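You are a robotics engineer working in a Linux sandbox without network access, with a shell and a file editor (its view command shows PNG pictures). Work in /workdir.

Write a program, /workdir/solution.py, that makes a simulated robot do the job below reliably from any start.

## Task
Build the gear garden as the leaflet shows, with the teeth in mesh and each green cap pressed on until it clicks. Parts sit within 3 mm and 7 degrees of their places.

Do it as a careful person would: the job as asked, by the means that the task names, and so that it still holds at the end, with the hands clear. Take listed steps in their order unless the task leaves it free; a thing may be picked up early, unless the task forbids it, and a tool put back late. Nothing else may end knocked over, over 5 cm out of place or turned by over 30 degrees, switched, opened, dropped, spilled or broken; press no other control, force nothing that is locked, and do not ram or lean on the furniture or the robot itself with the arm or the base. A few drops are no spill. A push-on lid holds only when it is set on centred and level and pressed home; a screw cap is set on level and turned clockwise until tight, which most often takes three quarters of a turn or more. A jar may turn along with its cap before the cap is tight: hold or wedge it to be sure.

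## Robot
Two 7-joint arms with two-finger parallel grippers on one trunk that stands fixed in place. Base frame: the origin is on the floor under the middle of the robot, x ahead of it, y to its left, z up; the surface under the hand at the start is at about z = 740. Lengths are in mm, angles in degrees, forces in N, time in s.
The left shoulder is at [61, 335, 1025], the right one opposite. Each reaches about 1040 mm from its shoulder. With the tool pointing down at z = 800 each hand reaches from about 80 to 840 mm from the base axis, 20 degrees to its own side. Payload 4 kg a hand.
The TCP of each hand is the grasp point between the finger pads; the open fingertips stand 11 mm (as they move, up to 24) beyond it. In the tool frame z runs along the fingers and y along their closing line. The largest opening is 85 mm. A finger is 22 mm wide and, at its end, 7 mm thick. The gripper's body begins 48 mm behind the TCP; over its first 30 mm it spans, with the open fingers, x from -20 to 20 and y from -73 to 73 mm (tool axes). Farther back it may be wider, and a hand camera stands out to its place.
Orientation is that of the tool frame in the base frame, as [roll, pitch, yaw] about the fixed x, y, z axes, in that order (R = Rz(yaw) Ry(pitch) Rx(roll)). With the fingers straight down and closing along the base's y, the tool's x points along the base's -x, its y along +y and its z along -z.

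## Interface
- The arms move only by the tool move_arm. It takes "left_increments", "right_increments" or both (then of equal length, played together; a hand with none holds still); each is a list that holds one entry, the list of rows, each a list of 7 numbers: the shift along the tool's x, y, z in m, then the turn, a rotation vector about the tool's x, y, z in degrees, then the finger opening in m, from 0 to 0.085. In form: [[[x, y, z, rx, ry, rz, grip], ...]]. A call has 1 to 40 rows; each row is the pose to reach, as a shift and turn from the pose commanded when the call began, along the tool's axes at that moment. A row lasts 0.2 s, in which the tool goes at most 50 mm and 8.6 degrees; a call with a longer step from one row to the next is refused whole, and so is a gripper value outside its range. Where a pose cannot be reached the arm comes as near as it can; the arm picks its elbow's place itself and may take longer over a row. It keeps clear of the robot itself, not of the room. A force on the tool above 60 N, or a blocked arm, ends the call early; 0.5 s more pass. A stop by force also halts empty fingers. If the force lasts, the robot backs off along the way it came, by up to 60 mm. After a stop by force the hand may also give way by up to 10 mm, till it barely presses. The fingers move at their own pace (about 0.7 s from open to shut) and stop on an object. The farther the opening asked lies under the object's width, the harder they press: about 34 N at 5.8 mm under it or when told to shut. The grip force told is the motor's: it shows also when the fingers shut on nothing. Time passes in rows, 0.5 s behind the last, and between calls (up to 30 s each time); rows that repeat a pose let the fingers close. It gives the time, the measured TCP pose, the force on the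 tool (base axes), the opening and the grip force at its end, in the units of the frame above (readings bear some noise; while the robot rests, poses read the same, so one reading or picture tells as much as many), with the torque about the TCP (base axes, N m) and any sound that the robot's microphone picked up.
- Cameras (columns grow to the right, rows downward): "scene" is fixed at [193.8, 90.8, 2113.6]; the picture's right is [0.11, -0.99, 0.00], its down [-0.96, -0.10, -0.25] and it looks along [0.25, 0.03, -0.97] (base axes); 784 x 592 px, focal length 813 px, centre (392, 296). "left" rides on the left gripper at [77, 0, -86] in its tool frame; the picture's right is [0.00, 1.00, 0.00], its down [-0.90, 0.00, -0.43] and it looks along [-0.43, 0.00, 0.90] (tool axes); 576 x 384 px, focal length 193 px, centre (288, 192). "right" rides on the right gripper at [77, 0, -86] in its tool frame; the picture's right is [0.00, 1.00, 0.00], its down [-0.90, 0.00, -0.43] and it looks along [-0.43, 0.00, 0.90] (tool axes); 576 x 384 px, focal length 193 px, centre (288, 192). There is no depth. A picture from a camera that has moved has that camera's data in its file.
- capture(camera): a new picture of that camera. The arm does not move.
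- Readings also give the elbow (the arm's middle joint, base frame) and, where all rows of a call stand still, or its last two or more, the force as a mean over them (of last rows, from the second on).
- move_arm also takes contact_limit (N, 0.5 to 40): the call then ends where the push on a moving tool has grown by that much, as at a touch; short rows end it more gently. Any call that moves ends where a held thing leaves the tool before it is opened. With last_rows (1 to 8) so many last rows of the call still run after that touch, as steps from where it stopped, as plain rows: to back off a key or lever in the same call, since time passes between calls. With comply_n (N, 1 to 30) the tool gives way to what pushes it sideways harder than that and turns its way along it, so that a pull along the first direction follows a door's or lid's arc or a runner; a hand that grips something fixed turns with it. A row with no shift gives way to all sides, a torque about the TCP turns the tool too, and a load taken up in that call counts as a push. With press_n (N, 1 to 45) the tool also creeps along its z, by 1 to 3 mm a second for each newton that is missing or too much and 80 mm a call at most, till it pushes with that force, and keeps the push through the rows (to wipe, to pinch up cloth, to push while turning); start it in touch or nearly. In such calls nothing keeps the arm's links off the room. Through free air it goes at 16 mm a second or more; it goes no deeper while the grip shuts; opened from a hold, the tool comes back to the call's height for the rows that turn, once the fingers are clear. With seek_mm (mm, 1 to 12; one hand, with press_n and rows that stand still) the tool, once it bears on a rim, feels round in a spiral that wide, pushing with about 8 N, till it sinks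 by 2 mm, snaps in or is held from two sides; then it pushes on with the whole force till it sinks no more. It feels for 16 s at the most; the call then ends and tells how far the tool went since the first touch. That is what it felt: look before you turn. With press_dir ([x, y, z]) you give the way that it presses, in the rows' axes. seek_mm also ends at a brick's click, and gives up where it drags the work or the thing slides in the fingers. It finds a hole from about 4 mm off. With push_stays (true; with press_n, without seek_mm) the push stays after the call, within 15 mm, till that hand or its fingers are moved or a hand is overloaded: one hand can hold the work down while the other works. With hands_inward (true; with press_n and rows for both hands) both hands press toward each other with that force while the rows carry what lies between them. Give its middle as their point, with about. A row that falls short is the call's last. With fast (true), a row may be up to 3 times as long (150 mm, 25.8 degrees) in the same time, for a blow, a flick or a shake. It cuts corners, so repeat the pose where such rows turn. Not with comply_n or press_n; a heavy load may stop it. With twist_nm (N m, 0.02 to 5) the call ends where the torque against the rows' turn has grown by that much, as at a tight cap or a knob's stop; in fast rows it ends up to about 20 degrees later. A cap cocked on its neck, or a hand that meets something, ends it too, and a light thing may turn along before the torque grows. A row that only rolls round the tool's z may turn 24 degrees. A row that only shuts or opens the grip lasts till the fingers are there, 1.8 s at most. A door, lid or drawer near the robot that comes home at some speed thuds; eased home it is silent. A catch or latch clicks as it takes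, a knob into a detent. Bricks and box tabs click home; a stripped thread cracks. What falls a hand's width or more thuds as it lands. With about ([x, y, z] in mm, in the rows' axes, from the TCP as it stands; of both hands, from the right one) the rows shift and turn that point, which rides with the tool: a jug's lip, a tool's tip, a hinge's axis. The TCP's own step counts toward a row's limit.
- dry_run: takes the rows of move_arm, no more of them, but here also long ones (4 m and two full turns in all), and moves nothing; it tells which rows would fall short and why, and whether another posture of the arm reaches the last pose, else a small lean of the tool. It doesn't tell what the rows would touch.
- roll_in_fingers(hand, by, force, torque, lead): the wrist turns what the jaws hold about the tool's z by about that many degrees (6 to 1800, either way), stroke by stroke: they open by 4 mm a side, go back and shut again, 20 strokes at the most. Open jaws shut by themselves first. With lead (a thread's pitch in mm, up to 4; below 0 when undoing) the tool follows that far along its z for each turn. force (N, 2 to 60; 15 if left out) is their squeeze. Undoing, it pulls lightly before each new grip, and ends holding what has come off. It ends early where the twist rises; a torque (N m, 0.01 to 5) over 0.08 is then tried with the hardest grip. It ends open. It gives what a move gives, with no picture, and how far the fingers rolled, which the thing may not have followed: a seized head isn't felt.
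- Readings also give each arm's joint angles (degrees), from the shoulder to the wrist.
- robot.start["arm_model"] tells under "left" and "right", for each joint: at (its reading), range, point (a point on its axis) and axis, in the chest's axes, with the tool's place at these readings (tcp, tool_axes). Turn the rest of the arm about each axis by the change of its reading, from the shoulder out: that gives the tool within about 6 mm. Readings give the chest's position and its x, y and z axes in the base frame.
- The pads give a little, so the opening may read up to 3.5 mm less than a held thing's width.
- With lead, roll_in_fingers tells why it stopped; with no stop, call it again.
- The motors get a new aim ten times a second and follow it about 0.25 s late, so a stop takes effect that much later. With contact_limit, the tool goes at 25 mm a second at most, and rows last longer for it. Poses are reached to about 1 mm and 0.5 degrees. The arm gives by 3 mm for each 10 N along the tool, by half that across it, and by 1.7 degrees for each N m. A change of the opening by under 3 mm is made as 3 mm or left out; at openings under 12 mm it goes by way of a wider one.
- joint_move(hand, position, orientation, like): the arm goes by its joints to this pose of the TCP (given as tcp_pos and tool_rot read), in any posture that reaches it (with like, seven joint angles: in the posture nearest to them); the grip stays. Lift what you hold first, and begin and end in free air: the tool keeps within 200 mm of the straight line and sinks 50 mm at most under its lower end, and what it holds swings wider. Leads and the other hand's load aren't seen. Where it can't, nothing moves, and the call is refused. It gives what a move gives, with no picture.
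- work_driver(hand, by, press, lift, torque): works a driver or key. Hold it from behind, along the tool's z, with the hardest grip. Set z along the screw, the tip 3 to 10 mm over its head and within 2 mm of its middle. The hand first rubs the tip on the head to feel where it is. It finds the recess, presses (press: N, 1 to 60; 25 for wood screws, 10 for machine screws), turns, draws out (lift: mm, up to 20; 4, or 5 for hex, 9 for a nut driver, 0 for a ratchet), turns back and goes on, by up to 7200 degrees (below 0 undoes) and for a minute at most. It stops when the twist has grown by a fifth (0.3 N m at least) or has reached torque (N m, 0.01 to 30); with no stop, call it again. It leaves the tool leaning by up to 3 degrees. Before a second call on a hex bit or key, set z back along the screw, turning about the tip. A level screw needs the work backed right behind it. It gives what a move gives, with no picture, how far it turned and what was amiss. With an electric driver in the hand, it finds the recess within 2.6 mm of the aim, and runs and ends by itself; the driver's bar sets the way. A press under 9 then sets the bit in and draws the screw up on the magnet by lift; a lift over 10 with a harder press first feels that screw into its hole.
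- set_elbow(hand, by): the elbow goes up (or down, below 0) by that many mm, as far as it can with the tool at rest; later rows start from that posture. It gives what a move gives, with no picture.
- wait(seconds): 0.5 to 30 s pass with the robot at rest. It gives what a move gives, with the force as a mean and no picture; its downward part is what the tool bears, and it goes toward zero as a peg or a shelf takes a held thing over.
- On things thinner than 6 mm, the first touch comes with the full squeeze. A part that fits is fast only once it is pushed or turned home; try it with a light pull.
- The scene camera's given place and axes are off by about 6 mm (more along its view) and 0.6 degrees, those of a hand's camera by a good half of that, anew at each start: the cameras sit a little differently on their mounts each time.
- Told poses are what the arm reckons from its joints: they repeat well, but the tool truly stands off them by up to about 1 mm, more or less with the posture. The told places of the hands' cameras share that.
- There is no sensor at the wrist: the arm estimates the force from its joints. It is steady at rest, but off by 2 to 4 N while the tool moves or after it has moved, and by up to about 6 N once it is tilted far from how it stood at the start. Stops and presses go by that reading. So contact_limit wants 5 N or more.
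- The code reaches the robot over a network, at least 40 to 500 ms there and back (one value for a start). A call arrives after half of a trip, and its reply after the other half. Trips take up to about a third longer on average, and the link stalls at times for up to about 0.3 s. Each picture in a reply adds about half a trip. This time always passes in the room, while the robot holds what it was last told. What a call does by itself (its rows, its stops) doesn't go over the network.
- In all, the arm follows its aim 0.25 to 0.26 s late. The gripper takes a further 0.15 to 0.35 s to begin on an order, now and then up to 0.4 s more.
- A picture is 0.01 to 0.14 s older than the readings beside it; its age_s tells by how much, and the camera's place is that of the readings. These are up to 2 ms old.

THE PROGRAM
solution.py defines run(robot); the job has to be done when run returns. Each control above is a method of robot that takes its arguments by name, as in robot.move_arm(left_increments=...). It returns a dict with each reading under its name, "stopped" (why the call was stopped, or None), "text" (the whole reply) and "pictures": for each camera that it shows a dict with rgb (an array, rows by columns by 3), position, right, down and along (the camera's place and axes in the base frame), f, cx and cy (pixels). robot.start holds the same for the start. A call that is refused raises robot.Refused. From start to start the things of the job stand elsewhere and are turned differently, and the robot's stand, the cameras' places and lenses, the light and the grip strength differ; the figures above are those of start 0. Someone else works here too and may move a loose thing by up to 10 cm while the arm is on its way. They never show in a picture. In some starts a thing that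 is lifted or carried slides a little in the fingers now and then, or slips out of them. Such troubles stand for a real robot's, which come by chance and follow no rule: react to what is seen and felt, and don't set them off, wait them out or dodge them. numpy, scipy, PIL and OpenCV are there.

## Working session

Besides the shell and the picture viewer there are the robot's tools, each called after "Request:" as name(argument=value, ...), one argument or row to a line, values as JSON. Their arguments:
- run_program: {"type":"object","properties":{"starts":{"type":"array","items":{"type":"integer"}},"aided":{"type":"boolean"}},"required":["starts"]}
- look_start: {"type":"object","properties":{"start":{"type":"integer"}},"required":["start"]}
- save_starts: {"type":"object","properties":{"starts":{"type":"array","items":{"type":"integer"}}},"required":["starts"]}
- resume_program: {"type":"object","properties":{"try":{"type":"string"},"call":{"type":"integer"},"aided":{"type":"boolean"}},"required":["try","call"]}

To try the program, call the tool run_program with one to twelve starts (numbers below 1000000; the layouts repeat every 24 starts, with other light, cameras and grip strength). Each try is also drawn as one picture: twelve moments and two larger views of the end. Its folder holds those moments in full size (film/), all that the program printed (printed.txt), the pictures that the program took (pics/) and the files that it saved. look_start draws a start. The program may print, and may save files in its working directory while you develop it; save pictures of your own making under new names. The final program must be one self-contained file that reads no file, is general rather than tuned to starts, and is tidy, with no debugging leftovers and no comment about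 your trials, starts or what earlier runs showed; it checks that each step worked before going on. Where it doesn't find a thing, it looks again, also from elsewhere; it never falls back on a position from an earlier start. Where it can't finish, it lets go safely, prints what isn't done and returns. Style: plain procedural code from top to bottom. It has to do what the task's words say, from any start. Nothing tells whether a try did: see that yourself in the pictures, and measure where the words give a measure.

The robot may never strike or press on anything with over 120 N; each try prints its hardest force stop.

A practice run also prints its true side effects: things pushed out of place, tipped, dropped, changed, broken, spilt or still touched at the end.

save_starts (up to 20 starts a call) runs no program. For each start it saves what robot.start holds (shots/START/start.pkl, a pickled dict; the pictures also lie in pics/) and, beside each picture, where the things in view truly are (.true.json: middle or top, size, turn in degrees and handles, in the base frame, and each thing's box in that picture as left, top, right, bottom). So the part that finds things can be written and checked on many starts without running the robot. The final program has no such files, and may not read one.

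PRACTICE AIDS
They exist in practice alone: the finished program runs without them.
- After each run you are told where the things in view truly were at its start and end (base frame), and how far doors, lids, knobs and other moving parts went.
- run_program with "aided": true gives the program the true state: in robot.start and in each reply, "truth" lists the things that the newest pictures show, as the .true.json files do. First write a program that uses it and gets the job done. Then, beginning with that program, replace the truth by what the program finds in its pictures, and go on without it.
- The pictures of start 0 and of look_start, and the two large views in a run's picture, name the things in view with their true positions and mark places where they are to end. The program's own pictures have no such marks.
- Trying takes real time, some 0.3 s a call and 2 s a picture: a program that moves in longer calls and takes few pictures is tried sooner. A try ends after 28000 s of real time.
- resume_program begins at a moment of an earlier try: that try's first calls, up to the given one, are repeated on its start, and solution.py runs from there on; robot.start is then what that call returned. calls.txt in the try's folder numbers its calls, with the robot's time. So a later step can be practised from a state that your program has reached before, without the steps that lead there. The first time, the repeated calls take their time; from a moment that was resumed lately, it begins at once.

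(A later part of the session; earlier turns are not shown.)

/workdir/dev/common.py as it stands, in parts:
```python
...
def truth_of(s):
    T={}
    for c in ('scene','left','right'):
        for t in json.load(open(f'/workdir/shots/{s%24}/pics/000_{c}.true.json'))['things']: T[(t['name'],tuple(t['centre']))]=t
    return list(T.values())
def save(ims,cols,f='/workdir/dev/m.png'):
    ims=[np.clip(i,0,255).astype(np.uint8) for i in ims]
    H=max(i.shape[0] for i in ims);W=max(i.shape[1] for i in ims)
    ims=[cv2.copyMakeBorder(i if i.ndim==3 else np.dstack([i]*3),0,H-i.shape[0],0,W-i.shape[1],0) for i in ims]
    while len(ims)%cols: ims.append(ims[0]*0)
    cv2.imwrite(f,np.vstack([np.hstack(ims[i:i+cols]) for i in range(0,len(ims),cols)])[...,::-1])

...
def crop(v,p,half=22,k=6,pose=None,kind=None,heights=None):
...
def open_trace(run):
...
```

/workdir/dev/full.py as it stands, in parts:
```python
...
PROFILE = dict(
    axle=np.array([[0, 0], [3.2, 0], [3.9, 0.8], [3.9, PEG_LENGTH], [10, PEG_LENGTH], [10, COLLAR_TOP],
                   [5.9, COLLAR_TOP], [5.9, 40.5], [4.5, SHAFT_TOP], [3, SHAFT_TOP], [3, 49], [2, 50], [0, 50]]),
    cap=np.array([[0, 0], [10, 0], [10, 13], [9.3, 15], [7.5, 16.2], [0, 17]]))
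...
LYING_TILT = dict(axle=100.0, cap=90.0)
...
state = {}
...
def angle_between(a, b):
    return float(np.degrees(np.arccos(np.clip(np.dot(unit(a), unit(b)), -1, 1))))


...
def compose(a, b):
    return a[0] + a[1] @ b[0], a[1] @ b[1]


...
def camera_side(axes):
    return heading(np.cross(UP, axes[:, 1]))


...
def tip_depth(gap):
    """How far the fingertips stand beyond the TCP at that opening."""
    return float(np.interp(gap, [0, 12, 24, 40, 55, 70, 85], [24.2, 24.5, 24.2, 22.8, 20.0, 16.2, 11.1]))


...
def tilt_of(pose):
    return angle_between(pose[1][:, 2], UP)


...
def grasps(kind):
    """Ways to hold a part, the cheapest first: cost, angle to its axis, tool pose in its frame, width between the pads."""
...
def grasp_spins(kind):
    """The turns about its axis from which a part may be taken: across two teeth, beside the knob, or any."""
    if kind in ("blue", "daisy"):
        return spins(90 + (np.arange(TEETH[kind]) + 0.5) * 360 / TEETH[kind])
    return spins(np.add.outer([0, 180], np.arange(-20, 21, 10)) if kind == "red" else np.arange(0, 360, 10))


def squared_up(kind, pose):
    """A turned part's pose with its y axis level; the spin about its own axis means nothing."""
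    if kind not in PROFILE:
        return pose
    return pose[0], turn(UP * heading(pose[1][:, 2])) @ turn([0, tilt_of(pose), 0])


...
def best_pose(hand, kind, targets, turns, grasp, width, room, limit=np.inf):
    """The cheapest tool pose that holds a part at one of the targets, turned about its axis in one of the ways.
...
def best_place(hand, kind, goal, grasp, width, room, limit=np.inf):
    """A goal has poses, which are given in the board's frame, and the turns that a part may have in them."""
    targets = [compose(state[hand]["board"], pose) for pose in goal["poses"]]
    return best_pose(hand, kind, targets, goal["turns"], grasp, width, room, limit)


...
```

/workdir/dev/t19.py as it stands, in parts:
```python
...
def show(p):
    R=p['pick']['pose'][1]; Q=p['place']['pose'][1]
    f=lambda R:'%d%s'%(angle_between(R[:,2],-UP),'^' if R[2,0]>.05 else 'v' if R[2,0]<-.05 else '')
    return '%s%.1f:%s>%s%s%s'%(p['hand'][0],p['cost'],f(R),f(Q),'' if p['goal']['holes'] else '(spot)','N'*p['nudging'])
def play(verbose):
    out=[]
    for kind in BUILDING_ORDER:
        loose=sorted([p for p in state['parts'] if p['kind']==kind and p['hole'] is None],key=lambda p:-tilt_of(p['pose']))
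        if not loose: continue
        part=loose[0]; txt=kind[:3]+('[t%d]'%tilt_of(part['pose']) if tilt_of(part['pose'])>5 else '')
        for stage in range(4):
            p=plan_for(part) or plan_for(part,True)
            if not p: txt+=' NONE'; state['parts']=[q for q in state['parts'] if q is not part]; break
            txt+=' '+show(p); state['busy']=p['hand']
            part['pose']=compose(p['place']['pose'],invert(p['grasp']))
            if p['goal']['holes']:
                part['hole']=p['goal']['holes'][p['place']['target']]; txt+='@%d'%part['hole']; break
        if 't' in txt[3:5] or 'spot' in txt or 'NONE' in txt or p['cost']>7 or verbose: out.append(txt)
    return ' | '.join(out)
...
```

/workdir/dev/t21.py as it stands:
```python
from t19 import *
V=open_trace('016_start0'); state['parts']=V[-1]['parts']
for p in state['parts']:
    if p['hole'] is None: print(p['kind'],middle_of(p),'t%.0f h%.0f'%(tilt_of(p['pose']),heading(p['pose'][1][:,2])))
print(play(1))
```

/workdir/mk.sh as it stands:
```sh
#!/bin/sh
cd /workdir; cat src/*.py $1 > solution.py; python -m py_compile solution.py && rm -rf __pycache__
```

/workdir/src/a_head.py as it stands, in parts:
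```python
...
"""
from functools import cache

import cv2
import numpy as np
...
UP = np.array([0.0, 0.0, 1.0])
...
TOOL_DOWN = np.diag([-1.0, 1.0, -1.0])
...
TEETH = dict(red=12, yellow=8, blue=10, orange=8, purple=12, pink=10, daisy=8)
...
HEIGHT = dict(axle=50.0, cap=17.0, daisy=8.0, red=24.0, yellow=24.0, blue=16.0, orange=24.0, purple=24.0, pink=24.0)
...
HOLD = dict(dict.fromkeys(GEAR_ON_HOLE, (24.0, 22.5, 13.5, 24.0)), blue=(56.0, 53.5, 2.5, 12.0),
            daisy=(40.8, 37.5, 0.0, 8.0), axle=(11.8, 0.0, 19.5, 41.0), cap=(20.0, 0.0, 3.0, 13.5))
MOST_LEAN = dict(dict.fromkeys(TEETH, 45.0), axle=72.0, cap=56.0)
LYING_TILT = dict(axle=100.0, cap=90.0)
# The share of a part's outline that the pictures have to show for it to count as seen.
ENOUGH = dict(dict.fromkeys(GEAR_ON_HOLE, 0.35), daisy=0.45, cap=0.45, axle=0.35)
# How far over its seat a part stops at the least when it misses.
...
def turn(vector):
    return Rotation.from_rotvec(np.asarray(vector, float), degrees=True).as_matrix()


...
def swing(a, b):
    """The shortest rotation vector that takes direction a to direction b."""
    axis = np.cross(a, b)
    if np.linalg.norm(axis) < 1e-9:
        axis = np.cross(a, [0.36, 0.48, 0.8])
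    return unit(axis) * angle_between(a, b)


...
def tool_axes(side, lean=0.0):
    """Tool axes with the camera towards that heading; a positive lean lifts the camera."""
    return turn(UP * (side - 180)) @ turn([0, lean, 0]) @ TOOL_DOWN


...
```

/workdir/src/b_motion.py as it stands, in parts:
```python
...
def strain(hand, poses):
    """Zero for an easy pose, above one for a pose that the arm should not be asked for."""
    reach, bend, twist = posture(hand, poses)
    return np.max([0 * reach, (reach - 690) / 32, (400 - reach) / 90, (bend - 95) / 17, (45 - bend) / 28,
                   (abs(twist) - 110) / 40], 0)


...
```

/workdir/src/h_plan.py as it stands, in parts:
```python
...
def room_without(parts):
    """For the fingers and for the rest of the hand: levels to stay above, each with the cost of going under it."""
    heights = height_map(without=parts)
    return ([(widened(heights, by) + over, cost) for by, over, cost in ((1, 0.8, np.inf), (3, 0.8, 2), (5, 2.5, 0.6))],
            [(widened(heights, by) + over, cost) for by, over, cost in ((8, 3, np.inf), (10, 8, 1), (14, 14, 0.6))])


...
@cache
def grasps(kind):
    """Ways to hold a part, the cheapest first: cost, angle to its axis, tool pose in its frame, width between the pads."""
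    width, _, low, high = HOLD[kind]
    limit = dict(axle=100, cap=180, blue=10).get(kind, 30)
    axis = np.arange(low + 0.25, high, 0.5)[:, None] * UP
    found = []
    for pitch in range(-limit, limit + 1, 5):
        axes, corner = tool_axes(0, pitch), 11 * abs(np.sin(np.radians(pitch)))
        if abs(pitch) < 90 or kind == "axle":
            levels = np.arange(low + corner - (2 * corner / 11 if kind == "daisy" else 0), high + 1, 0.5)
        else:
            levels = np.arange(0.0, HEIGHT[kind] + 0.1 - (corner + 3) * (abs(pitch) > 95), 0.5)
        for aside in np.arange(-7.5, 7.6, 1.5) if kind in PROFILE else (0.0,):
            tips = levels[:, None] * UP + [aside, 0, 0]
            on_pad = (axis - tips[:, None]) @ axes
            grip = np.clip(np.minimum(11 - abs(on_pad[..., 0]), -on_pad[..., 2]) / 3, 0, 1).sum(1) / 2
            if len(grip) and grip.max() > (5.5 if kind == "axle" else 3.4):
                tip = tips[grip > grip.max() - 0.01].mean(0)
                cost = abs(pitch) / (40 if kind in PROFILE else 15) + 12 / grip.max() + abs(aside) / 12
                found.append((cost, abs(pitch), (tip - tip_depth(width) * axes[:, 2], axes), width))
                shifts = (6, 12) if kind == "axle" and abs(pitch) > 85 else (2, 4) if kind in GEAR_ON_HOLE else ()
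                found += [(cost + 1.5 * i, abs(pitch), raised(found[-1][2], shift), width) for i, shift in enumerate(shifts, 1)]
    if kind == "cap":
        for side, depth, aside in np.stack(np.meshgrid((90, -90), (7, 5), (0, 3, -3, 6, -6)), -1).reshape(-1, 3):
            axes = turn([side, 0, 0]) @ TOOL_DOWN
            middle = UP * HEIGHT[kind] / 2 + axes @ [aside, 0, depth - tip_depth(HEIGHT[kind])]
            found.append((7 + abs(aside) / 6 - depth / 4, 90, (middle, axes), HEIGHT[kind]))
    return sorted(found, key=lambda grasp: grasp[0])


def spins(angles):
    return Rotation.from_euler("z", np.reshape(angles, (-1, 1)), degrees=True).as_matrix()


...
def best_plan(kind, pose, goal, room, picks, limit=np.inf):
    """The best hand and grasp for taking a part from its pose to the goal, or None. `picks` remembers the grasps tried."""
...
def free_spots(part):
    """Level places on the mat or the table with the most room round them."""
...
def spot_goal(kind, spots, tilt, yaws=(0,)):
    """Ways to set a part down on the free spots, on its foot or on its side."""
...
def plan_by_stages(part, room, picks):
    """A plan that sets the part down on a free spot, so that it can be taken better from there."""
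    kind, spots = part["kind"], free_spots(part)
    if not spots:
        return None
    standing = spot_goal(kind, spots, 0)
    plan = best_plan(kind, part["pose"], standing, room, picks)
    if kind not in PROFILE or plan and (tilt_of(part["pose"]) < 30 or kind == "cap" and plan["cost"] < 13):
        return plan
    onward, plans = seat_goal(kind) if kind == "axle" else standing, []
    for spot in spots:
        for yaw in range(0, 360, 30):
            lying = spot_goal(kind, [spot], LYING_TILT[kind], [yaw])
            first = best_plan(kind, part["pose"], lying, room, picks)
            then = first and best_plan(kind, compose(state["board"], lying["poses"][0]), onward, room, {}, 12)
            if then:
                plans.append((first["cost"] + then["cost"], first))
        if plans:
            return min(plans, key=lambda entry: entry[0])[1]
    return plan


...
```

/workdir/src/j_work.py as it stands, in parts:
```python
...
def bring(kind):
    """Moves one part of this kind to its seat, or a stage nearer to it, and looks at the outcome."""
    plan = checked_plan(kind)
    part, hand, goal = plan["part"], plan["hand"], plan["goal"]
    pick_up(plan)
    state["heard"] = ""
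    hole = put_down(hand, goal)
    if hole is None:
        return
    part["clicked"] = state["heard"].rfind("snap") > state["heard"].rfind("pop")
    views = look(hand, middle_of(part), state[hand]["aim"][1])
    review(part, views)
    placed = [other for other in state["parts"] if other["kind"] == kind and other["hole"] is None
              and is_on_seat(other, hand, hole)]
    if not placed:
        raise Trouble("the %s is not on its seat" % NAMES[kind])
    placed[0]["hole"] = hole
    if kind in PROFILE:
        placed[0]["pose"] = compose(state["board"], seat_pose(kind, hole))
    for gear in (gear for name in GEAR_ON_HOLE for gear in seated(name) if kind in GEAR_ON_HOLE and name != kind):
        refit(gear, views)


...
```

```bash
cd /workdir && python - <<'E'
def sub(f,a,b):
    s=open(f).read(); assert s.count(a)==1,(f,a,s.count(a)); open(f,'w').write(s.replace(a,b))
sub('src/h_plan.py','dict(axle=100, cap=180, blue=10)','dict(axle=100, cap=180, blue=20)')
sub('src/b_motion.py','(45 - bend) / 28','(45 - bend) / 33')
E
cd dev; cat > t22.py <<'E'
from t19 import *
V=open_trace('016_start0'); state['parts']=V[-1]['parts']
print(play(1))
V=open_trace('016_start0'); state['parts']=[p for p in V[-1]['parts'] if p['kind'] in PROFILE]
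kind='cap'
part=max([p for p in state['parts'] if p['kind']==kind],key=lambda p:tilt_of(p['pose']))
room=room_without([part]); spots=free_spots(part); print(np.array(spots)); picks={}
standing=spot_goal(kind,spots,0)
for spot in spots[:3]:
    for yaw in range(0,360,30):
        lying = spot_goal(kind, [spot], LYING_TILT[kind], [yaw])
        first = best_plan(kind, part["pose"], lying, room, picks)
        then = best_plan(kind, compose(state["board"], lying["poses"][0]), standing, room, {})
        print(spot,yaw,first and show(dict(first,nudging=0)),then and show(dict(then,nudging=0)))
E
python t22.py
```

```text
axl l1.6:0>0@3 | blu[t18] l7.9:6^>14v@2 | yel l2.6:0>0@1 | red l2.2:0>0@0 | ora l3.1:0>0@3 | pur l3.3:5v>4v@4 | pin l5.0:10v>9v@5 | dai r7.0:15^>14^@2 | cap[t89] NONE | cap r4.2:19^>19^@3 | cap r2.0:0>0@5 | cap r2.7:4^>4^@4 | cap r4.1:19^>19^@2 | cap l3.3:4^>4^@1
[[ 414.84  -15.53  739.94]
 [ 419.84   54.47  739.94]
 [ 409.84  -85.53  739.94]
 [ 414.84  124.47  739.94]
 [ 404.84 -155.53  739.94]]
[414.84 -15.53 739.94] 0 l5.3:5v>4v(spot) None
[414.84 -15.53 739.94] 30 l4.8:5v>4v(spot) None
[414.84 -15.53 739.94] 60 l4.7:5v>4v(spot) None
[414.84 -15.53 739.94] 90 l4.7:5v>4v(spot) None
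[414.84 -15.53 739.94] 120 l4.7:5v>4v(spot) None
[414.84 -15.53 739.94] 150 l4.7:5v>4v(spot) None
[414.84 -15.53 739.94] 180 l4.8:5v>4v(spot) None
[414.84 -15.53 739.94] 210 l4.9:5v>4v(spot) None
[414.84 -15.53 739.94] 240 l5.0:5v>4v(spot) None
[414.84 -15.53 739.94] 270 r5.2:5v>4v(spot) None
[414.84 -15.53 739.94] 300 r5.2:5v>4v(spot) None
[414.84 -15.53 739.94] 330 r5.3:5v>4v(spot) None
[419.84  54.47 739.94] 0 r5.6:5v>4v(spot) None
[419.84  54.47 739.94] 30 l5.1:5v>4v(spot) None
[419.84  54.47 739.94] 60 l4.9:5v>4v(spot) None
[419.84  54.47 739.94] 90 l4.8:5v>4v(spot) None
[419.84  54.47 739.94] 120 l4.8:5v>4v(spot) None
[419.84  54.47 739.94] 150 l4.7:5v>4v(spot) None
[419.84  54.47 739.94] 180 l4.8:5v>4v(spot) None
[419.84  54.47 739.94] 210 l5.0:5v>4v(spot) None
[419.84  54.47 739.94] 240 r5.1:5v>4v(spot) None
[419.84  54.47 739.94] 270 r5.1:5v>4v(spot) None
[419.84  54.47 739.94] 300 r5.1:5v>4v(spot) None
[419.84  54.47 739.94] 330 r5.1:5v>4v(spot) None
[409.84 -85.53 739.94] 0 l5.0:5v>4v(spot) None
[409.84 -85.53 739.94] 30 l4.7:5v>4v(spot) None
[409.84 -85.53 739.94] 60 l4.7:5v>4v(spot) None
[409.84 -85.53 739.94] 90 l4.7:5v>4v(spot) None
[409.84 -85.53 739.94] 120 l4.7:5v>4v(spot) None
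[409.84 -85.53 739.94] 150 l4.8:5v>4v(spot) None
[409.84 -85.53 739.94] 180 l4.8:5v>4v(spot) None
[409.84 -85.53 739.94] 210 l4.9:5v>4v(spot) None
[409.84 -85.53 739.94] 240 l4.9:5v>4v(spot) None
[409.84 -85.53 739.94] 270 r5.3:5v>4v(spot) None
[409.84 -85.53 739.94] 300 r5.5:5v>4v(spot) None
[409.84 -85.53 739.94] 330 r5.8:5v>4v(spot) None
```

```bash
cd /workdir/dev; cat > t22.py <<'E'
from t19 import *
V=open_trace('016_start0'); state['parts']=[p for p in V[-1]['parts'] if p['kind'] in PROFILE]
kind='cap'
part=max([p for p in state['parts'] if p['kind']==kind],key=lambda p:tilt_of(p['pose']))
room=room_without([part]); spots=free_spots(part)
standing=spot_goal(kind,spots,0)
for yaw in (90,):
  pose=squared_up(kind,compose(state['board'],spot_goal(kind,spots[:1],90,[yaw])['poses'][0]))
  for cost,pitch,grasp,width in grasps(kind):
    if 34<=pitch<=56:
        tip=grasp[0]+tip_depth(width)*grasp[1][:,2]
        a=best_pose('left',kind,[pose],grasp_spins(kind),grasp,width,room); b=best_place('left',kind,standing,grasp,width,room)
        if pitch==45 or a: print(round(cost,1),pitch,grasp[1][:,2],tip,a and round(a['cost'],1),b and round(b['cost'],1))
E
python t22.py
```

```text
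3.2 45 [-0.71 -0.   -0.71] [-7.5   0.   10.78] None 1.7
3.2 45 [ 0.71  0.   -0.71] [ 7.5   0.   10.78] None 2.0
3.4 45 [-0.71 -0.   -0.71] [-6.    0.   10.78] None 1.7
3.4 45 [ 0.71  0.   -0.71] [ 6.    0.   10.78] None 2.0
3.9 45 [-0.71 -0.   -0.71] [-4.5   0.   10.78] None 1.7
3.9 45 [ 0.71  0.   -0.71] [ 4.5   0.   10.78] None 2.0
4.7 45 [-0.71 -0.   -0.71] [-3.    0.   10.78] None 1.7
4.7 45 [ 0.71  0.   -0.71] [ 3.    0.   10.78] None 2.2
```

```bash
cd /workdir && python - <<'E'
s=open('src/h_plan.py').read()
a=s.index('@cache\ndef grasps(kind):'); b=s.index('def spins(angles)')
s=s[:a]+'''def side_grasp(kind, pitch, aside, margin):
    """The tool pose at that angle to a part's axis that has the most of the axis between the pads, and how much that is.

    The fingers' corners stay the margin away from the end that the part stands on."""
    width, _, low, high = HOLD[kind]
    axes, corner = tool_axes(0, pitch), 11 * abs(np.sin(np.radians(pitch))) + margin
    if abs(pitch) < 85 or kind == "axle":
        levels = np.arange(low + corner * (0.8 if kind == "daisy" else 1), high + 12, 0.5)
    else:
        levels = np.arange(HEIGHT[kind] - corner * (abs(pitch) > 95), -5, -0.5)
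    tips = levels[:, None] * UP + [aside, 0, 0]
    on_pad = (np.arange(low + 0.25, high, 0.5)[:, None] * UP - tips[:, None]) @ axes
    grip = np.clip(np.minimum(11 - abs(on_pad[..., 0]), -on_pad[..., 2]) / 3, 0, 1).sum(1) / 2
    return (tips[grip > grip.max() - 0.01].mean(0) - tip_depth(width) * axes[:, 2], axes), grip.max()


@cache
def grasps(kind):
    """Ways to hold a part, the cheapest first: cost, angle to its axis, tool pose in its frame, width between the pads."""
    limit, found = dict(axle=100, cap=180, blue=20).get(kind, 30), []
    for pitch, aside in product(range(-limit, limit + 1, 5), np.arange(-7.5, 7.6, 1.5) if kind in PROFILE else [0.0]):
        if kind == "axle":
            margins = (0, 6, 12) if abs(pitch) > 85 else (0,)
        else:
            margins = (0, 2, 4) if kind in TEETH else (2.5, 0.5) if 30 < abs(pitch) < 85 else (3, 1)
        for rank, margin in enumerate(margins):
            pose, grip = side_grasp(kind, pitch, aside, margin)
            if grip > (5.5 if kind == "axle" else 3.2):
                cost = abs(pitch) / (40 if kind in PROFILE else 15) + 12 / grip + abs(aside) / 12 + 1.2 * rank
                found.append((cost, abs(pitch), pose, HOLD[kind][0]))
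    for side, depth, aside in product((90, -90), (7, 5), (0, 3, -3, 6, -6)) if kind == "cap" else ():
        axes = turn([side, 0, 0]) @ TOOL_DOWN
        middle = UP * HEIGHT[kind] / 2 + axes @ [aside, 0, depth - tip_depth(HEIGHT[kind])]
        found.append((7 + abs(aside) / 6 - depth / 4, 90, (middle, axes), HEIGHT[kind]))
    return sorted(found, key=lambda grasp: grasp[0])


'''+s[b:]
open('src/h_plan.py','w').write(s)
s=open('src/a_head.py').read()
s=s.replace('from functools import cache\n','from functools import cache\nfrom itertools import product\n').replace('cap=(20.0, 0.0, 3.0, 13.5)','cap=(20.0, 0.0, 0.5, 13.5)')
open('src/a_head.py','w').write(s)
E
cd dev; python t22.py; cat > t23.py <<'E'
from common import *
for k in ('axle','cap','blue','red','daisy'):
    G=grasps(k); print(k,len(G))
    for c,p,g,w in G[:2]+[g for g in G if g[1]==90][:9:2]: print('  ',round(c,1),p,g[0]+tip_depth(w)*g[1][:,2],w)
E
python t23.py; python t21.py | tail -1
```

```text
3.2 45 [-0.71 -0.   -0.71] [-7.5   0.   10.78] None 1.7
3.2 45 [ 0.71  0.   -0.71] [ 7.5   0.   10.78] None 2.0
3.4 45 [-0.71 -0.   -0.71] [-6.    0.   10.78] None 1.7
3.4 45 [ 0.71  0.   -0.71] [ 6.    0.   10.78] None 2.0
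3.9 45 [-0.71 -0.   -0.71] [-4.5   0.   10.78] None 1.7
3.9 45 [ 0.71  0.   -0.71] [ 4.5   0.   10.78] None 2.0
4.1 45 [-0.71 -0.   -0.71] [-7.5   0.    8.78] None 2.3
4.1 45 [ 0.71  0.   -0.71] [7.5  0.   8.78] None 2.7
4.2 45 [-0.71 -0.   -0.71] [-6.    0.    8.78] None 2.3
4.2 45 [ 0.71  0.   -0.71] [6.   0.   8.78] None 2.7
4.4 45 [-0.71 -0.   -0.71] [-4.5   0.    8.78] None 2.3
4.4 45 [ 0.71  0.   -0.71] [4.5  0.   8.78] None 2.6
4.7 45 [-0.71 -0.   -0.71] [-3.    0.   10.78] None 1.7
4.7 45 [ 0.71  0.   -0.71] [ 3.    0.   10.78] None 2.2
4.7 45 [-0.71 -0.   -0.71] [-3.    0.    8.78] None 2.3
4.7 45 [ 0.71  0.   -0.71] [3.   0.   8.78] None 2.8
5.4 45 [-0.71 -0.   -0.71] [-1.5   0.    8.78] None 2.3
5.4 45 [ 0.71  0.   -0.71] [1.5  0.   8.78] None 2.8
6.0 50 [ 0.77  0.   -0.64] [1.5  0.   9.43] 1.8 3.0
axle 359
   0.6 0 [ 0.   0.  19.5] 11.8
   0.7 0 [-1.5  0.  19.5] 11.8
   3.1 90 [-3.   0.  30.5] 11.8
   3.3 90 [-4.5  0.  30.5] 11.8
   3.4 90 [-6.   0.  30.5] 11.8
   3.5 90 [-7.5  0.  30.5] 11.8
   3.6 90 [-1.5  0.  30.5] 11.8
cap 1020
   1.4 0 [0.  0.  3.5] 20.0
   1.5 0 [-1.5  0.   3.5] 20.0
   3.4 90 [-3.  0.  7.] 20.0
   3.5 90 [-4.5  0.   7. ] 20.0
   3.7 90 [-6.  0.  7.] 20.0
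   3.8 90 [-7.5  0.   7. ] 20.0
   4.2 90 [-1.5  0.   7. ] 20.0
blue 15
   1.5 0 [0.  0.  2.5] 56.0
   2.0 5 [0.   0.   3.46] 56.0
red 23
   1.3 0 [ 0.   0.  13.5] 24.0
   1.8 5 [ 0.    0.   14.46] 24.0
daisy 15
   1.8 0 [0. 0. 0.] 40.8
   2.4 5 [0.   0.   0.77] 40.8
axl l1.6:0>0@3 | blu[t18] l7.9:6^>14v@2 | yel l2.6:0>0@1 | red l2.2:0>0@0 | ora l3.1:0>0@3 | pur l3.3:5v>4v@4 | pin l5.0:10v>9v@5 | dai r7.0:15^>14^@2 | cap[t89] r5.2:5v>4v(spot) r10.3:34v>54^(spot) r2.0:0>0@5 | cap r4.4:19^>19^@3 | cap r2.8:4^>4^@4 | cap l3.8:9^>9^@1 | cap l4.5:19^>19^@2 | cap l3.0:4^>4^@0
```

```bash
cd /workdir && python - <<'E'
def sub(f,a,b):
    s=open(f).read(); assert s.count(a)==1,(f,a,s.count(a)); open(f,'w').write(s.replace(a,b))
sub('src/h_plan.py','''    standing = spot_goal(kind, spots, 0)
''','''    toppled_cap = kind == "cap" and tilt_of(part["pose"]) > 30
    standing = spot_goal(kind, spots, SELF_RIGHTING_TILT, range(0, 360, 20)) if toppled_cap else spot_goal(kind, spots, 0)
''')
sub('src/h_plan.py','''or kind == "cap" and plan["cost"] < 13)''','''or toppled_cap and plan["cost"] < 13)''')
sub('src/a_head.py','''LYING_TILT = dict(axle=100.0, cap=90.0)
''','''LYING_TILT = dict(axle=100.0, cap=90.0)
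SELF_RIGHTING_TILT = 16.0
''')
sub('src/j_work.py','''    if hole is None:
        return
''','''    if hole is None:
        if tilt_of(part["pose"]) < 30:
            part["pose"] = compose((part["pose"][0], turn(swing(part["pose"][1][:, 2], UP))), (np.zeros(3), part["pose"][1]))
        return
''')
E
cd dev; sed -i "s/            if p\['goal'\]\['holes'\]:/            if tilt_of(part['pose'])<30 and kind=='cap': part['pose']=(part['pose'][0]-[0,0,2.7*(not p['goal']['holes'])],np.eye(3))\n&/" t19.py; python t21.py | tail -1; (python t19.py 0 3 4 6 7 9 10 19 23 > /tmp/a.txt & python t19.py 90 3 4 6 7 9 10 19 23 > /tmp/b.txt; wait; cat /tmp/a.txt /tmp/b.txt)
```

```text
axl l1.6:0>0@3 | blu[t18] l7.9:6^>14v@2 | yel l2.6:0>0@1 | red l2.2:0>0@0 | ora l3.1:0>0@3 | pur l3.3:5v>4v@4 | pin l5.0:10v>9v@5 | dai r7.0:15^>14^@2 | cap[t89] r10.2:19v>54^(spot) r2.0:0>0@5 | cap r4.4:19^>19^@3 | cap r2.8:4^>4^@4 | cap l3.8:9^>9^@1 | cap l4.5:19^>19^@2 | cap l3.0:4^>4^@0
3 10s axl[t100] r5.4:4v>4v(spot) l7.9:44^>54v@5 | blu l8.2:14v>14v@2 | ora[t12] l4.5:3^>9v@3 | cap[t88] r9.8:10^>9^(spot) r6.9:19v>53^(spot) r2.6:4^>4^@5
4 7s axl[t99] r6.2:0>0(spot) l7.9:44^>54v@5 | axl[t64] l5.3:14^>50v@2
6 5s ora[t14] l4.8:4^>9v@3
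7 7s blu[t11] l6.5:2>9v@2 | cap[t88] r8.6:1>0(spot) l7.9:19v>54^(spot) l2.0:0>0@5
9 4s axl[t116] r9.5:46v>70^N@2 | axl[t100] r9.1:29v>70^N@0 | ora[t14] l4.8:0>14v@3
10 10s axl[t65] l11.2:35v>29^@5 | cap[t89] r8.0:9v>9v(spot) l8.1:24v>49^(spot) l2.5:4^>4^@5
19 10s axl[t118] NONE | axl[t100] l8.0:44v>54^@4 | axl[t65] l5.0:15^>50v@2 | blu[t10] l7.1:2>9v@2 | cap[t88] l8.3:1>0(spot) l7.0:19v>54^(spot) l2.0:0>0@5
23 4s ora[t17] l5.2:7^>9v@3 | pur[t11] l5.1:6>9^@4
3 8s axl[t100] l8.6:44^>55v@5 | blu l8.2:14v>14v@2 | ora[t12] l4.5:3^>9v@3 | cap[t88] r9.1:10v>11v(spot) r6.9:19v>53^(spot) r2.1:0>0@5
4 8s axl[t99] r5.3:8v>9v(spot) l7.1:50^>49v@2 | axl[t64] l4.7:8^>55v@5
6 5s ora[t14] l4.8:4^>9v@3
7 8s blu[t11] l6.5:2>9v@2 | cap[t88] r4.8:2v>4v(spot) r7.8:24v>49^(spot) r2.1:0>0@5
9 9s axl[t116] l12.8:26v>9v(spot) r8.6:30v>70^@2 | axl[t100] l4.8:4v>4v(spot)N r8.6:29v>70^@0 | ora[t14] l4.8:0>14v@3
10 7s axl[t65] r4.8:19v>45^@0 | cap[t89] l7.1:19v>54^(spot) r2.5:0>0@5
19 10s axl[t118] NONE | axl[t100] r9.4:29v>70^@0 | axl[t65] r4.0:30^>34v@5 | blu[t10] l7.1:2>9v@2 | cap[t88] r5.1:2v>4v(spot) l7.6:24v>49^(spot) l2.5:4^>4^@5
23 4s ora[t17] l5.2:7^>9v@3 | pur[t11] l5.1:6>9^@4
```

```bash
cd /workdir && ./mk.sh dev/trace.py
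```

```text
(no output)
```

Request:
run_program(
  starts=[6,0],
  aided=true,
)

```text
start 6: the program ran to its end; ended at 1064 s after 668 calls; force stops 0; side effects: none; picture: runs/018_start6/film.png
truly, at the start (base frame, mm): wooden axle middle [495.0, -78.0, 774.0], turned 11.0 degrees; red gear middle [596.0, 482.0, 770.0], turned -79.0 degrees; wooden axle middle [428.0, -68.0, 765.0], turned 131.0 degrees; yellow gear middle [741.0, 359.0, 761.0], turned 142.0 degrees; wooden axle middle [484.0, -145.0, 774.0], turned 163.0 degrees; blue gear middle [416.0, 462.0, 748.0], turned 57.0 degrees; wooden axle middle [736.0, 45.0, 774.0], turned -46.0 degrees; orange gear middle [453.0, 310.0, 757.0], turned 150.0 degrees; wooden axle middle [669.0, -9.0, 774.0], turned -51.0 degrees; purple gear middle [750.0, 505.0, 761.0], turned 171.0 degrees; wooden axle middle [624.0, -154.0, 774.0], turned 153.0 degrees; pink gear middle [631.0, 380.0, 761.0], turned -5.0 degrees; daisy disc middle [763.0, -95.0, 765.0], turned -90.0 degrees; axle cap middle [734.0, 102.0, 757.0], turned -86.0 degrees; axle cap middle [692.0, -155.0, 757.0], turned 46.0 degrees; axle cap middle [640.0, -56.0, 757.0], turned 128.0 degrees
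truly, at the end (base frame, mm): red gear middle [585.0, 268.0, 796.0], turned -71.0 degrees; yellow gear middle [624.0, 235.0, 787.0], turned -15.0 degrees; blue gear middle [608.0, 192.0, 783.0], turned -24.0 degrees; orange gear middle [638.0, 157.0, 787.0], turned 76.0 degrees; purple gear middle [617.0, 111.0, 787.0], turned 163.0 degrees; pink gear middle [590.0, 62.0, 787.0], turned -5.0 degrees; daisy disc middle [609.0, 192.0, 795.0], turned 20.0 degrees; axle cap middle [624.0, 235.0, 809.0], turned -62.0 degrees; axle cap middle [617.0, 111.0, 809.0], turned 34.0 degrees; axle cap middle [609.0, 192.0, 809.0], turned 130.0 degrees; axle cap middle [638.0, 157.0, 809.0], turned -133.0 degrees; axle cap middle [585.0, 268.0, 809.0], turned 152.0 degrees; axle cap middle [590.0, 61.0, 809.0], turned 82.0 degrees; yellow t-shirt middle [570.0, -475.0, 762.0], its own corners (two of the hem, then the upper outer ends) [[520.0, -498.0, 743.0], [574.0, -469.0, 742.0], [603.0, -537.0, 741.0], [526.0, -360.0, 741.0]], the middle of its top edge [615.0, -440.0, 742.0], 22% lying open; towel middle [534.0, 690.0, 764.0], its own corners [[489.0, 815.0, 741.0], [589.0, 708.0, 741.0], [419.0, 608.0, 745.0], [560.0, 799.0, 767.0]], 16% lying open; axle holder middle [548.0, -97.0, 759.0], turned -90.0 degrees
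The gear garden is built.

start 0: the program ran to its end; ended at 406 s after 302 calls; force stops 0; side effects: none; picture: runs/018_start0/film.png
truly, at the start (base frame, mm): wooden axle middle [415.0, -84.0, 748.0], turned 11.0 degrees; red gear middle [631.0, 475.0, 770.0], turned -90.0 degrees; wooden axle middle [441.0, -70.0, 748.0], turned 175.0 degrees; yellow gear middle [638.0, 364.0, 761.0], turned 35.0 degrees; wooden axle middle [525.0, -5.0, 774.0], turned 16.0 degrees; blue gear middle [464.0, 420.0, 756.0], turned 54.0 degrees; wooden axle middle [704.0, -128.0, 774.0], turned -110.0 degrees; orange gear middle [366.0, 160.0, 752.0], turned -141.0 degrees; wooden axle middle [485.0, -193.0, 774.0], turned 83.0 degrees; purple gear middle [763.0, 398.0, 761.0], turned 103.0 degrees; wooden axle middle [628.0, -105.0, 757.0], turned 54.0 degrees; pink gear middle [773.0, 232.0, 761.0], turned -117.0 degrees; daisy disc middle [763.0, -95.0, 765.0], turned -90.0 degrees; axle cap middle [713.0, 37.0, 757.0], turned -146.0 degrees; axle cap middle [690.0, -59.0, 757.0], turned -36.0 degrees; axle cap middle [750.0, 53.0, 757.0], turned -85.0 degrees
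truly, at the end (base frame, mm): wooden axle middle [616.0, 111.0, 783.0], turned -44.0 degrees; red gear middle [631.0, 475.0, 770.0], turned -90.0 degrees; wooden axle middle [608.0, 193.0, 783.0], turned 94.0 degrees; yellow gear middle [638.0, 364.0, 761.0], turned 35.0 degrees; wooden axle middle [525.0, -5.0, 774.0], turned 16.0 degrees; blue gear middle [464.0, 420.0, 756.0], turned 54.0 degrees; wooden axle middle [590.0, 62.0, 783.0], turned -89.0 degrees; orange gear middle [366.0, 160.0, 752.0], turned -141.0 degrees; wooden axle middle [585.0, 268.0, 783.0], turned 87.0 degrees; purple gear middle [763.0, 398.0, 761.0], turned 103.0 degrees; wooden axle middle [624.0, 236.0, 783.0], turned -90.0 degrees; pink gear middle [773.0, 232.0, 761.0], turned -117.0 degrees; daisy disc middle [763.0, -95.0, 765.0], turned -90.0 degrees; axle cap middle [713.0, 37.0, 757.0], turned -146.0 degrees; axle cap middle [690.0, -59.0, 757.0], turned -36.0 degrees; axle cap middle [750.0, 53.0, 757.0], turned -85.0 degrees
Trying again: the left hand fell short of its goal
Trying again: the left hand fell short of its goal
Trying again: the left hand fell short of its goal
Trying again: the left hand fell short of its goal
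Trying again: the left hand fell short of its goal
Trying again: the left hand fell short of its goal
Trying again: the left hand fell short of its goal
Trying again: the left hand fell short of its goal
Trying again: the left hand fell short of its goal
Not done: axle (1 not in place), blue gear (1 not in place), yellow gear (1 not in place), red gear (1 not in place), orange gear (1 not in place), purple gear (1 not in place), pink gear (1 not in place), daisy (1 not in place), cap (6 not in place)
```

```bash
cd /workdir; grep -n "daisy" runs/018_start6/log.txt | head -3 >/dev/null; awk '/PLAN daisy/{f=1} f' runs/018_start6/log.txt | cut -c1-210; echo; tail -32 runs/018_start0/log.txt | cut -c1-200; tail -25 runs/018_start0/calls.txt | cut -c1-200
```

```text
  680  716 PLAN daisy right cost 6.5 pick [757.2 -93.2 784.9] lean 15^ side -23 open 50.8 | place [607.9 185.6 814.7] lean 15^ side 87 2 
  691  726    grip 37.5 -> 40.8 15.4
  698  737    in hand #119 40.8 daisy [605.4 157.6 833.2] t0 h110 err [-0.6 -0.4 -0.8] t0 yaw -0.0 | moved [ 0.2  0.1 -0.2] [ 0. -0.  0.]
  698  737    seat 2 offset None
  704  745    lower short -0.0 xy [0.2 0. ] F [1.9 2.  0.2]
  711  754    refit #121 True 0.75 daisy [608.3 190.5 793.8] t0 h110 err [ 0.3 -1.5 -1.2] t0 yaw -0.0
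  718  761    refit #123 True 0.61 cap [ 539.  -187.4  757. ] t0 h96
  718  762 PLAN cap right cost 1.7 pick [ 539.  -187.4  776.3] lean 0v side 76 open 30.0 | place [589.7  60.8 828.8] lean 0v side 60 5 
  729  770    grip 0.0 -> 19.6 26.7
  733  778    in hand #125 19.6 cap [562.5 -14.5 836. ] t0 h-155 | moved [-0.6 -0.   0.6] [-0.  -2.1 -0. ]
  733  778    seat 5 offset None
  740  788    lower short 0.3 xy [-0.   0.1] F [ 0.1 -1.1 -1. ]
  747  797    refit #127 True 0.80 cap [589.8  60.5 808.6] t0 h149
  752  802    refit #129 True 0.67 cap [ 691.6 -155.8  757.2] t0 h121 err [-0.4 -0.8  0.2] t0
  752  804 PLAN cap right cost 2.3 pick [ 690.2 -157.4  777.4] lean 5^ side 51 open 30.0 | place [614.5 108.7 829.7] lean 5^ side 40 4 
  764  812    grip 0.0 -> 20.1 26.8
  768  820    in hand #131 20.1 cap [570.2  73.1 836.4] t0 h-140 err [-0.8 -0.9 -0.6] t0 | moved [-0.1  0.   0.8] [ 0.  -2.5  0. ]
  768  820    seat 4 offset None
  775  829    lower short -0.5 xy [-0.1 -0.1] F [ 3.8 -0.6  0.1]
  782  837    refit #133 True 0.86 cap [616.1 110.2 808.8] t0 h175 err [ 0.1 -0.8 -1.2] t0
  788  844    refit #135 True 0.63 cap [ 776.  -147.2  757.2] t0 h139
  788  846 PLAN cap right cost 3.2 pick [ 773.1 -148.8  778.5] lean 15^ side 29 open 30.0 | place [635.1 154.1 830.9] lean 15^ side 40 3 
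  800  854    grip 0.0 -> 20.1 27.1
  806  862    in hand #137 20.1 cap [610.5 133.3 837.5] t0 h40 | moved [0.3 0.1 0.4] [-0.  -0.7 -0.1]
  806  862    seat 3 offset None
  811  869    lower short 3.9 xy [ 0.5 -0.3] F [ 0.4  2.  -1.6]
  814  876    lower short 5.8 xy [0.4 0.9] F [-0.5 -1.1 -0.3]
  816  882    lower short 6.1 xy [0.4 0.2] F [1.3 0.9 2.2]
  819  889    lower short -0.5 xy [0.1 0.2] F [3.2 1.  1. ]
  826  898    refit #139 True 0.75 cap [637.3 156.3 809.3] t0 h-7
  839  909    refit #141 True 0.71 cap [639.2 -56.1 757.3] t0 h179 err [-0.8 -0.1  0.3] t0
  839  910 PLAN cap left cost 2.0 pick [637.2 -55.4 777.5] lean 5^ side -21 open 30.0 | place [605.5 192.4 830. ] lean 5^ side -20 2 
  850  918    grip 0.0 -> 19.6 27.2
  855  925    in hand #143 19.6 cap [551.6 211.5 835.8] t0 h-6 err [-1.4 -0.5 -0.2] t0 | moved [-0.1 -0.   0.7] [-0. -2. -0.]
  855  925    seat 2 offset None
  862  934    lower short -0.7 xy [0.3 0.3] F [ 0.7 -0.5  1.2]
  868  943    refit #145 True 0.75 cap [608.2 192.2 809.5] t0 h-164 err [-0.8  0.2 -0.5] t0
  873  948    refit #147 True 0.78 cap [733.3 101.8 757.4] t0 h151 err [-0.7 -0.2  0.4] t0
  873  949 PLAN cap left cost 2.5 pick [731.9 103.4 777.6] lean 5^ side -49 open 30.0 | place [621.5 236.3 830. ] lean 5^ side -40 1 
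  885  958    grip 0.0 -> 20.1 26.5
  890  965    in hand #149 20.1 cap [578.  272.6 836.5] t0 h-103 err [ 0.  -0.4 -0.5] t0 | moved [-0.6  0.   0.6] [-0.  -2.7 -0. ]
  890  965    seat 1 offset None
  896  974    lower short 0.1 xy [0.7 0.4] F [0.1 0.9 1.3]
  903  983    refit #151 True 0.75 cap [623.6 235.  809.7] t0 h-174 err [-0.4 -1.  -0.3] t0
  911  991    refit #153 True 0.79 cap [750.7 238.8 757.2] t0 h-156
  920 1001    refit #155 True 0.74 cap [750.3 238.2 758. ] t0 h156
  932 1017    refit #157 True 0.79 cap [750.7 238.6 756.8] t0 h149
  948 1040    refit #159 True 0.76 cap [750.4 238.4 757.4] t0 h-179
  948 1052 PLAN cap left cost 6.2 pick [749.7 238.1 779. ] lean 20v side -159 open 30.0 | place [584.5 267.  831.5] lean 20v side -60 0 
  968 1062    grip 0.0 -> 20.1 27.2
  974 1070    in hand #161 20.1 cap [569.7 347.5 836.1] t0 h11 | moved [0.1 0.  0.3] [ 0.  -0.5 -0. ]
  974 1070    seat 0 offset [ 0.8 -0.5 -0. ]
  979 1078    lower short -0.3 xy [-0.2  0.3] F [ 1.3 -0.8  1.3]
  986 1087    refit #163 True 0.89 cap [584.5 267.2 809. ] t0 h-109
  992 1093    lower short 1.3 xy [ 0.9 -0.3] F [1.2 0.2 3.4]
  994 1100    send left {'press_n': 10.0} [591.5  60.5 841.4] F [ 0.7  0.2 10.9] gap 0.0  []
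  996 1106    send left {'press_n': 16.0} [591.9  59.8 841.2] F [ 0.2  0.9 16.2] gap 0.0  []
  998 1113    send left {'press_n': 22.0} [592.5  59.5 840.1] F [-1.   0.7 21.3] gap 0.0  ['heard: snap']
 1007 1128    lower short 1.2 xy [ 0.3 -0.5] F [0.9 0.3 4.2]
 1009 1135    send left {'press_n': 10.0} [616.9 109.2 841.4] F [ 0.4 -0.1  9.8] gap 0.0  []
 1010 1141    send left {'press_n': 16.0} [617.6 108.7 840.3] F [-0.7  0.6 15.2] gap 0.0  ['heard: snap']
 1017 1152    lower short 1.2 xy [ 0.7 -0.1] F [ 0.2 -0.2  4.2]
 1019 1158    send left {'press_n': 10.0} [638.3 156.  841.5] F [ 0.5 -0.2  9.4] gap 0.0  []
 1021 1165    send left {'press_n': 16.0} [639.3 156.  841. ] F [-0.6  0.1 15.9] gap 0.0  []
 1022 1171    send left {'press_n': 22.0} [639.6 155.6 840.2] F [-1.3  0.6 21.2] gap 0.0  ['heard: snap']
 1032 1188    lower short 1.0 xy [0.5 0.1] F [-0.1  1.2  6.2]
 1034 1195    send left {'press_n': 10.0} [608.5 191.5 841.4] F [-0.8  1.8 10.8] gap 0.0  []
 1036 1201    send left {'press_n': 16.0} [608.3 191.8 840.2] F [-0.3  1.4 14.8] gap 0.0  ['heard: snap']
 1043 1210    lower short 1.2 xy [ 0.2 -0. ] F [1.3 0.5 3.4]
 1044 1217    send left {'press_n': 10.0} [623.9 234.7 841.5] F [ 1.1  1.1 10. ] gap 0.0  []
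 1046 1223    send left {'press_n': 16.0} [624.8 234.3 840.5] F [-0.9  0.4 15. ] gap 0.0  ['heard: snap']
 1053 1233    lower short 1.2 xy [ 0.3 -0.2] F [0.4 1.6 2.7]
 1055 1240    send left {'press_n': 10.0} [585.  267.5 841.6] F [-0.3  1.2 10.3] gap 0.0  []
 1056 1247    send left {'press_n': 16.0} [585.9 266.9 840.9] F [-0.6  0.8 15.1] gap 0.0  []
 1058 1254    send left {'press_n': 22.0} [586.6 267.1 840.3] F [-2.1  0.4 21.8] gap 0.0  ['heard: snap']
 1064 1265 end

  256  287    refit #57 True 0.76 axle [608.7 192.7 782.6] t0 h149 err [ 0.7 -0.3 -0.4] t0
  262  294    refit #59 True 0.51 axle [415.9 -83.9 749.5] t99 h84 err [0.9 0.1 0.5] t100
  262  294 PLAN axle right cost 6.2 pick [417.9 -65.8 769. ] lean 34v side 84 open 21.8 | place [624.   90.4 798.3] lean 65^ side 110 4 
  272  302    grip 0.0 -> 12.1 33.9
  277  309    in hand #61 12.1 axle [580.7  36.1 853.1] t0 h-97 err [ 0.7 -0.9  1.1] t1 | moved [ 0.2 -0.   0.3] [-0.   0.6 -0.3]
  277  309    seat 4 offset [-0.3 -0.5  0. ]
  285  317    lower short 0.0 xy [-0.1  0.3] F [ 0.3  0.  -0.6]
  291  324    refit #63 True 0.72 axle [616.2 111.1 782.4] t0 h-46 err [ 0.2  0.1 -0.6] t0
  303  335    refit #65 True 0.71 axle [ 484.4 -193.5  773.7] t0 h168 err [-0.6 -0.5 -0.3] t0
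  303  335 PLAN axle left cost 0.8 pick [ 484.4 -193.5  792.7] lean 0v side -12 open 21.8 | place [584.9 267.5 801.9] lean 0v side -10 0 
  311  342    grip 0.0 -> 12.1 33.5
  317  349    in hand #67 12.1 axle [505.9 281.8 853.7] t0 h16 err [-0.1 -1.2 -0.3] t1 | moved [-0.2  0.  -0. ] [-0.  -1.4 -0. ]
  317  349    seat 0 offset [-0.1 -0.5  0. ]
  324  357    lower short 0.0 xy [-0.4  0.1] F [ 0.9 -1.8  0.2]
  330  363    refit #69 True 0.75 axle [584.8 267.2 783. ] t0 h-27 err [-0.2 -0.8  0. ] t0
  338  370    refit #71 True 0.79 axle [ 704.3 -127.7  775.4] t0 h-61 err [0.3 0.3 1.4] t0
  338  371 PLAN axle right cost 0.9 pick [ 704.3 -127.7  794.3] lean 0v side 9 open 21.8 | place [590.2  61.9 802.5] lean 0v side 20 5 
  347  378    grip 0.0 -> 12.1 33.9
  351  384    in hand #73 12.1 axle [514.9  34.5 852.9] t0 h-70 err [-0.1  0.5  0.9] t0 | moved [0.4 0.  0.5] [ 0.  -1.4  0. ]
  351  384    seat 5 offset [-0.  -0.3  0. ]
  359  392    lower short 0.5 xy [0.  0.1] F [2.  0.2 1.3]
  365  399    refit #75 True 0.74 axle [589.6  61.2 782.3] t0 h142 err [-0.4 -0.8 -0.7] t0
  378  409 TROUBLE in move the left hand fell short of its goal
  380  412 TROUBLE in move the left hand fell short of its goal
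  384  414 TROUBLE in move the left hand fell short of its goal
  387  416 TROUBLE in move the left hand fell short of its goal
  390  419 TROUBLE in move the left hand fell short of its goal
  393  421 TROUBLE in move the left hand fell short of its goal
  396  423 TROUBLE in move the left hand fell short of its goal
  399  425 TROUBLE in move the left hand fell short of its goal
  402  428 TROUBLE in move the left hand fell short of its goal
  406  431 end
278 380.5 s move_arm
279 381.7 s move_arm
280 382.6 s move_arm
281 383.6 s move_arm
282 384.7 s move_arm
283 385.7 s move_arm
284 386.6 s move_arm
285 387.7 s move_arm
286 388.7 s move_arm
287 389.7 s move_arm
288 390.8 s move_arm
289 391.8 s move_arm
290 392.7 s move_arm
291 393.8 s move_arm
292 394.8 s move_arm
293 395.8 s move_arm
294 396.9 s move_arm
295 397.9 s move_arm
296 398.8 s move_arm
297 400.1 s move_arm
298 401.1 s move_arm
299 402.0 s move_arm
300 402.1 s dry_run
301 405.5 s move_arm
302 406.3 s joint_move
```

View /workdir/runs/018_start6/film.png

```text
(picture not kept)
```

```bash
cd /workdir/dev && cat > t24.py <<'E'
from common import *
V=open_trace('018_start6'); ims=[]
for i in (152,153,154,155,158,159): ims.append(crop(V[i],np.array([750.5,238.5,757]),20,6))
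for i in (146,147): ims.append(crop(V[i],np.array([733.3,101.8,757]),20,6))
for i in (162,163): ims.append(crop(V[i],np.array([584.5,267.2,809]),20,6))
save(ims,5)
print([(t['name'],t['centre'],t['tilt']) for t in truth_of(6) if 'cap' in t['name']])
V=open_trace('018_start0')
for v in V[-4:]: print(v['hand'],v['time'],v['tool'][0],angle_between(v['tool'][1][:,2],-UP),camera_side(v['tool'][1]))
E
rm -f m.png; python t24.py; ls ../runs/018_start0/film; sed -n 262,278p ../runs/018_start0/calls.txt
```

```text
[('axle cap', [734.0, 102.0, 757.0], 0), ('axle cap', [692.0, -155.0, 757.0], 0), ('axle cap', [640.0, -56.0, 757.0], 0)]
right 351.2 [514.6  34.3 871.7] 0.10000000000019954 20.200000000000003
right 363.6 [517.9  66.  853. ] 1.4317758510847578 29.99267027961124
right 365.1 [533.4 -40.4 852.4] 1.4317758510847578 29.99267027961124
left 374.1 [430.6  60.4 850.4] 0.1414213203376504 -2.7001745330138087
00_0s.png
01_20s.png
02_44s.png
03_61s.png
04_84s.png
05_103s.png
06_156s.png
07_190s.png
08_242s.png
09_285s.png
10_359s.png
11_406s.png
262 363.6 s capture
263 365.1 s move_arm
264 365.2 s capture
265 365.6 s dry_run
266 368.2 s move_arm
267 369.0 s joint_move
268 369.1 s dry_run
269 372.2 s move_arm
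270 373.1 s move_arm
271 374.1 s move_arm
272 374.2 s capture
273 375.6 s move_arm
274 376.6 s move_arm
275 377.5 s move_arm
276 378.6 s move_arm
277 379.6 s move_arm
278 380.5 s move_arm
```

View /workdir/dev/m.png

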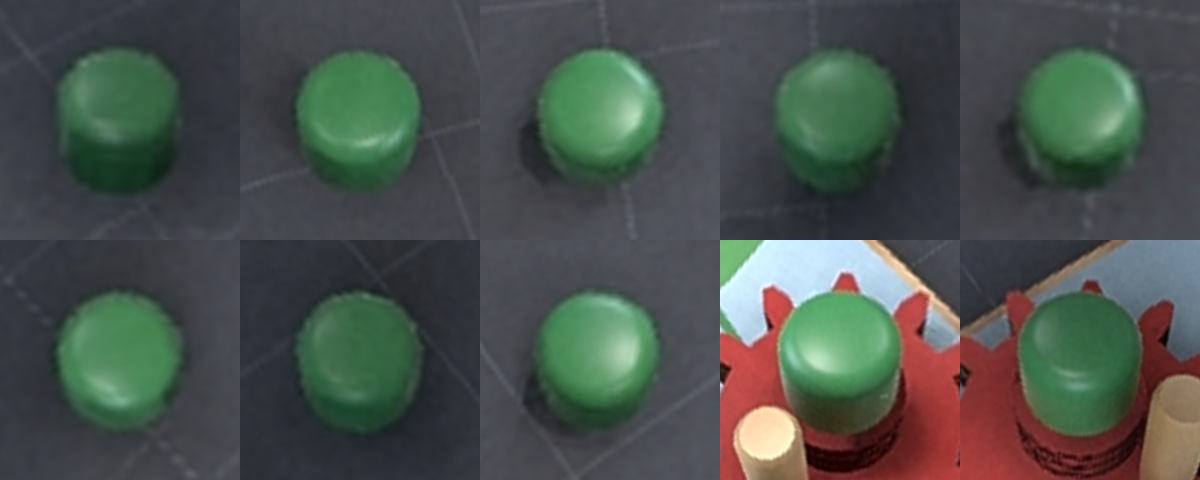

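```bash
cd /workdir && cat > solution.py <<'E'
def run(robot):
    print(robot.start["text"][:1500])
E
```

```text
(no output)
```

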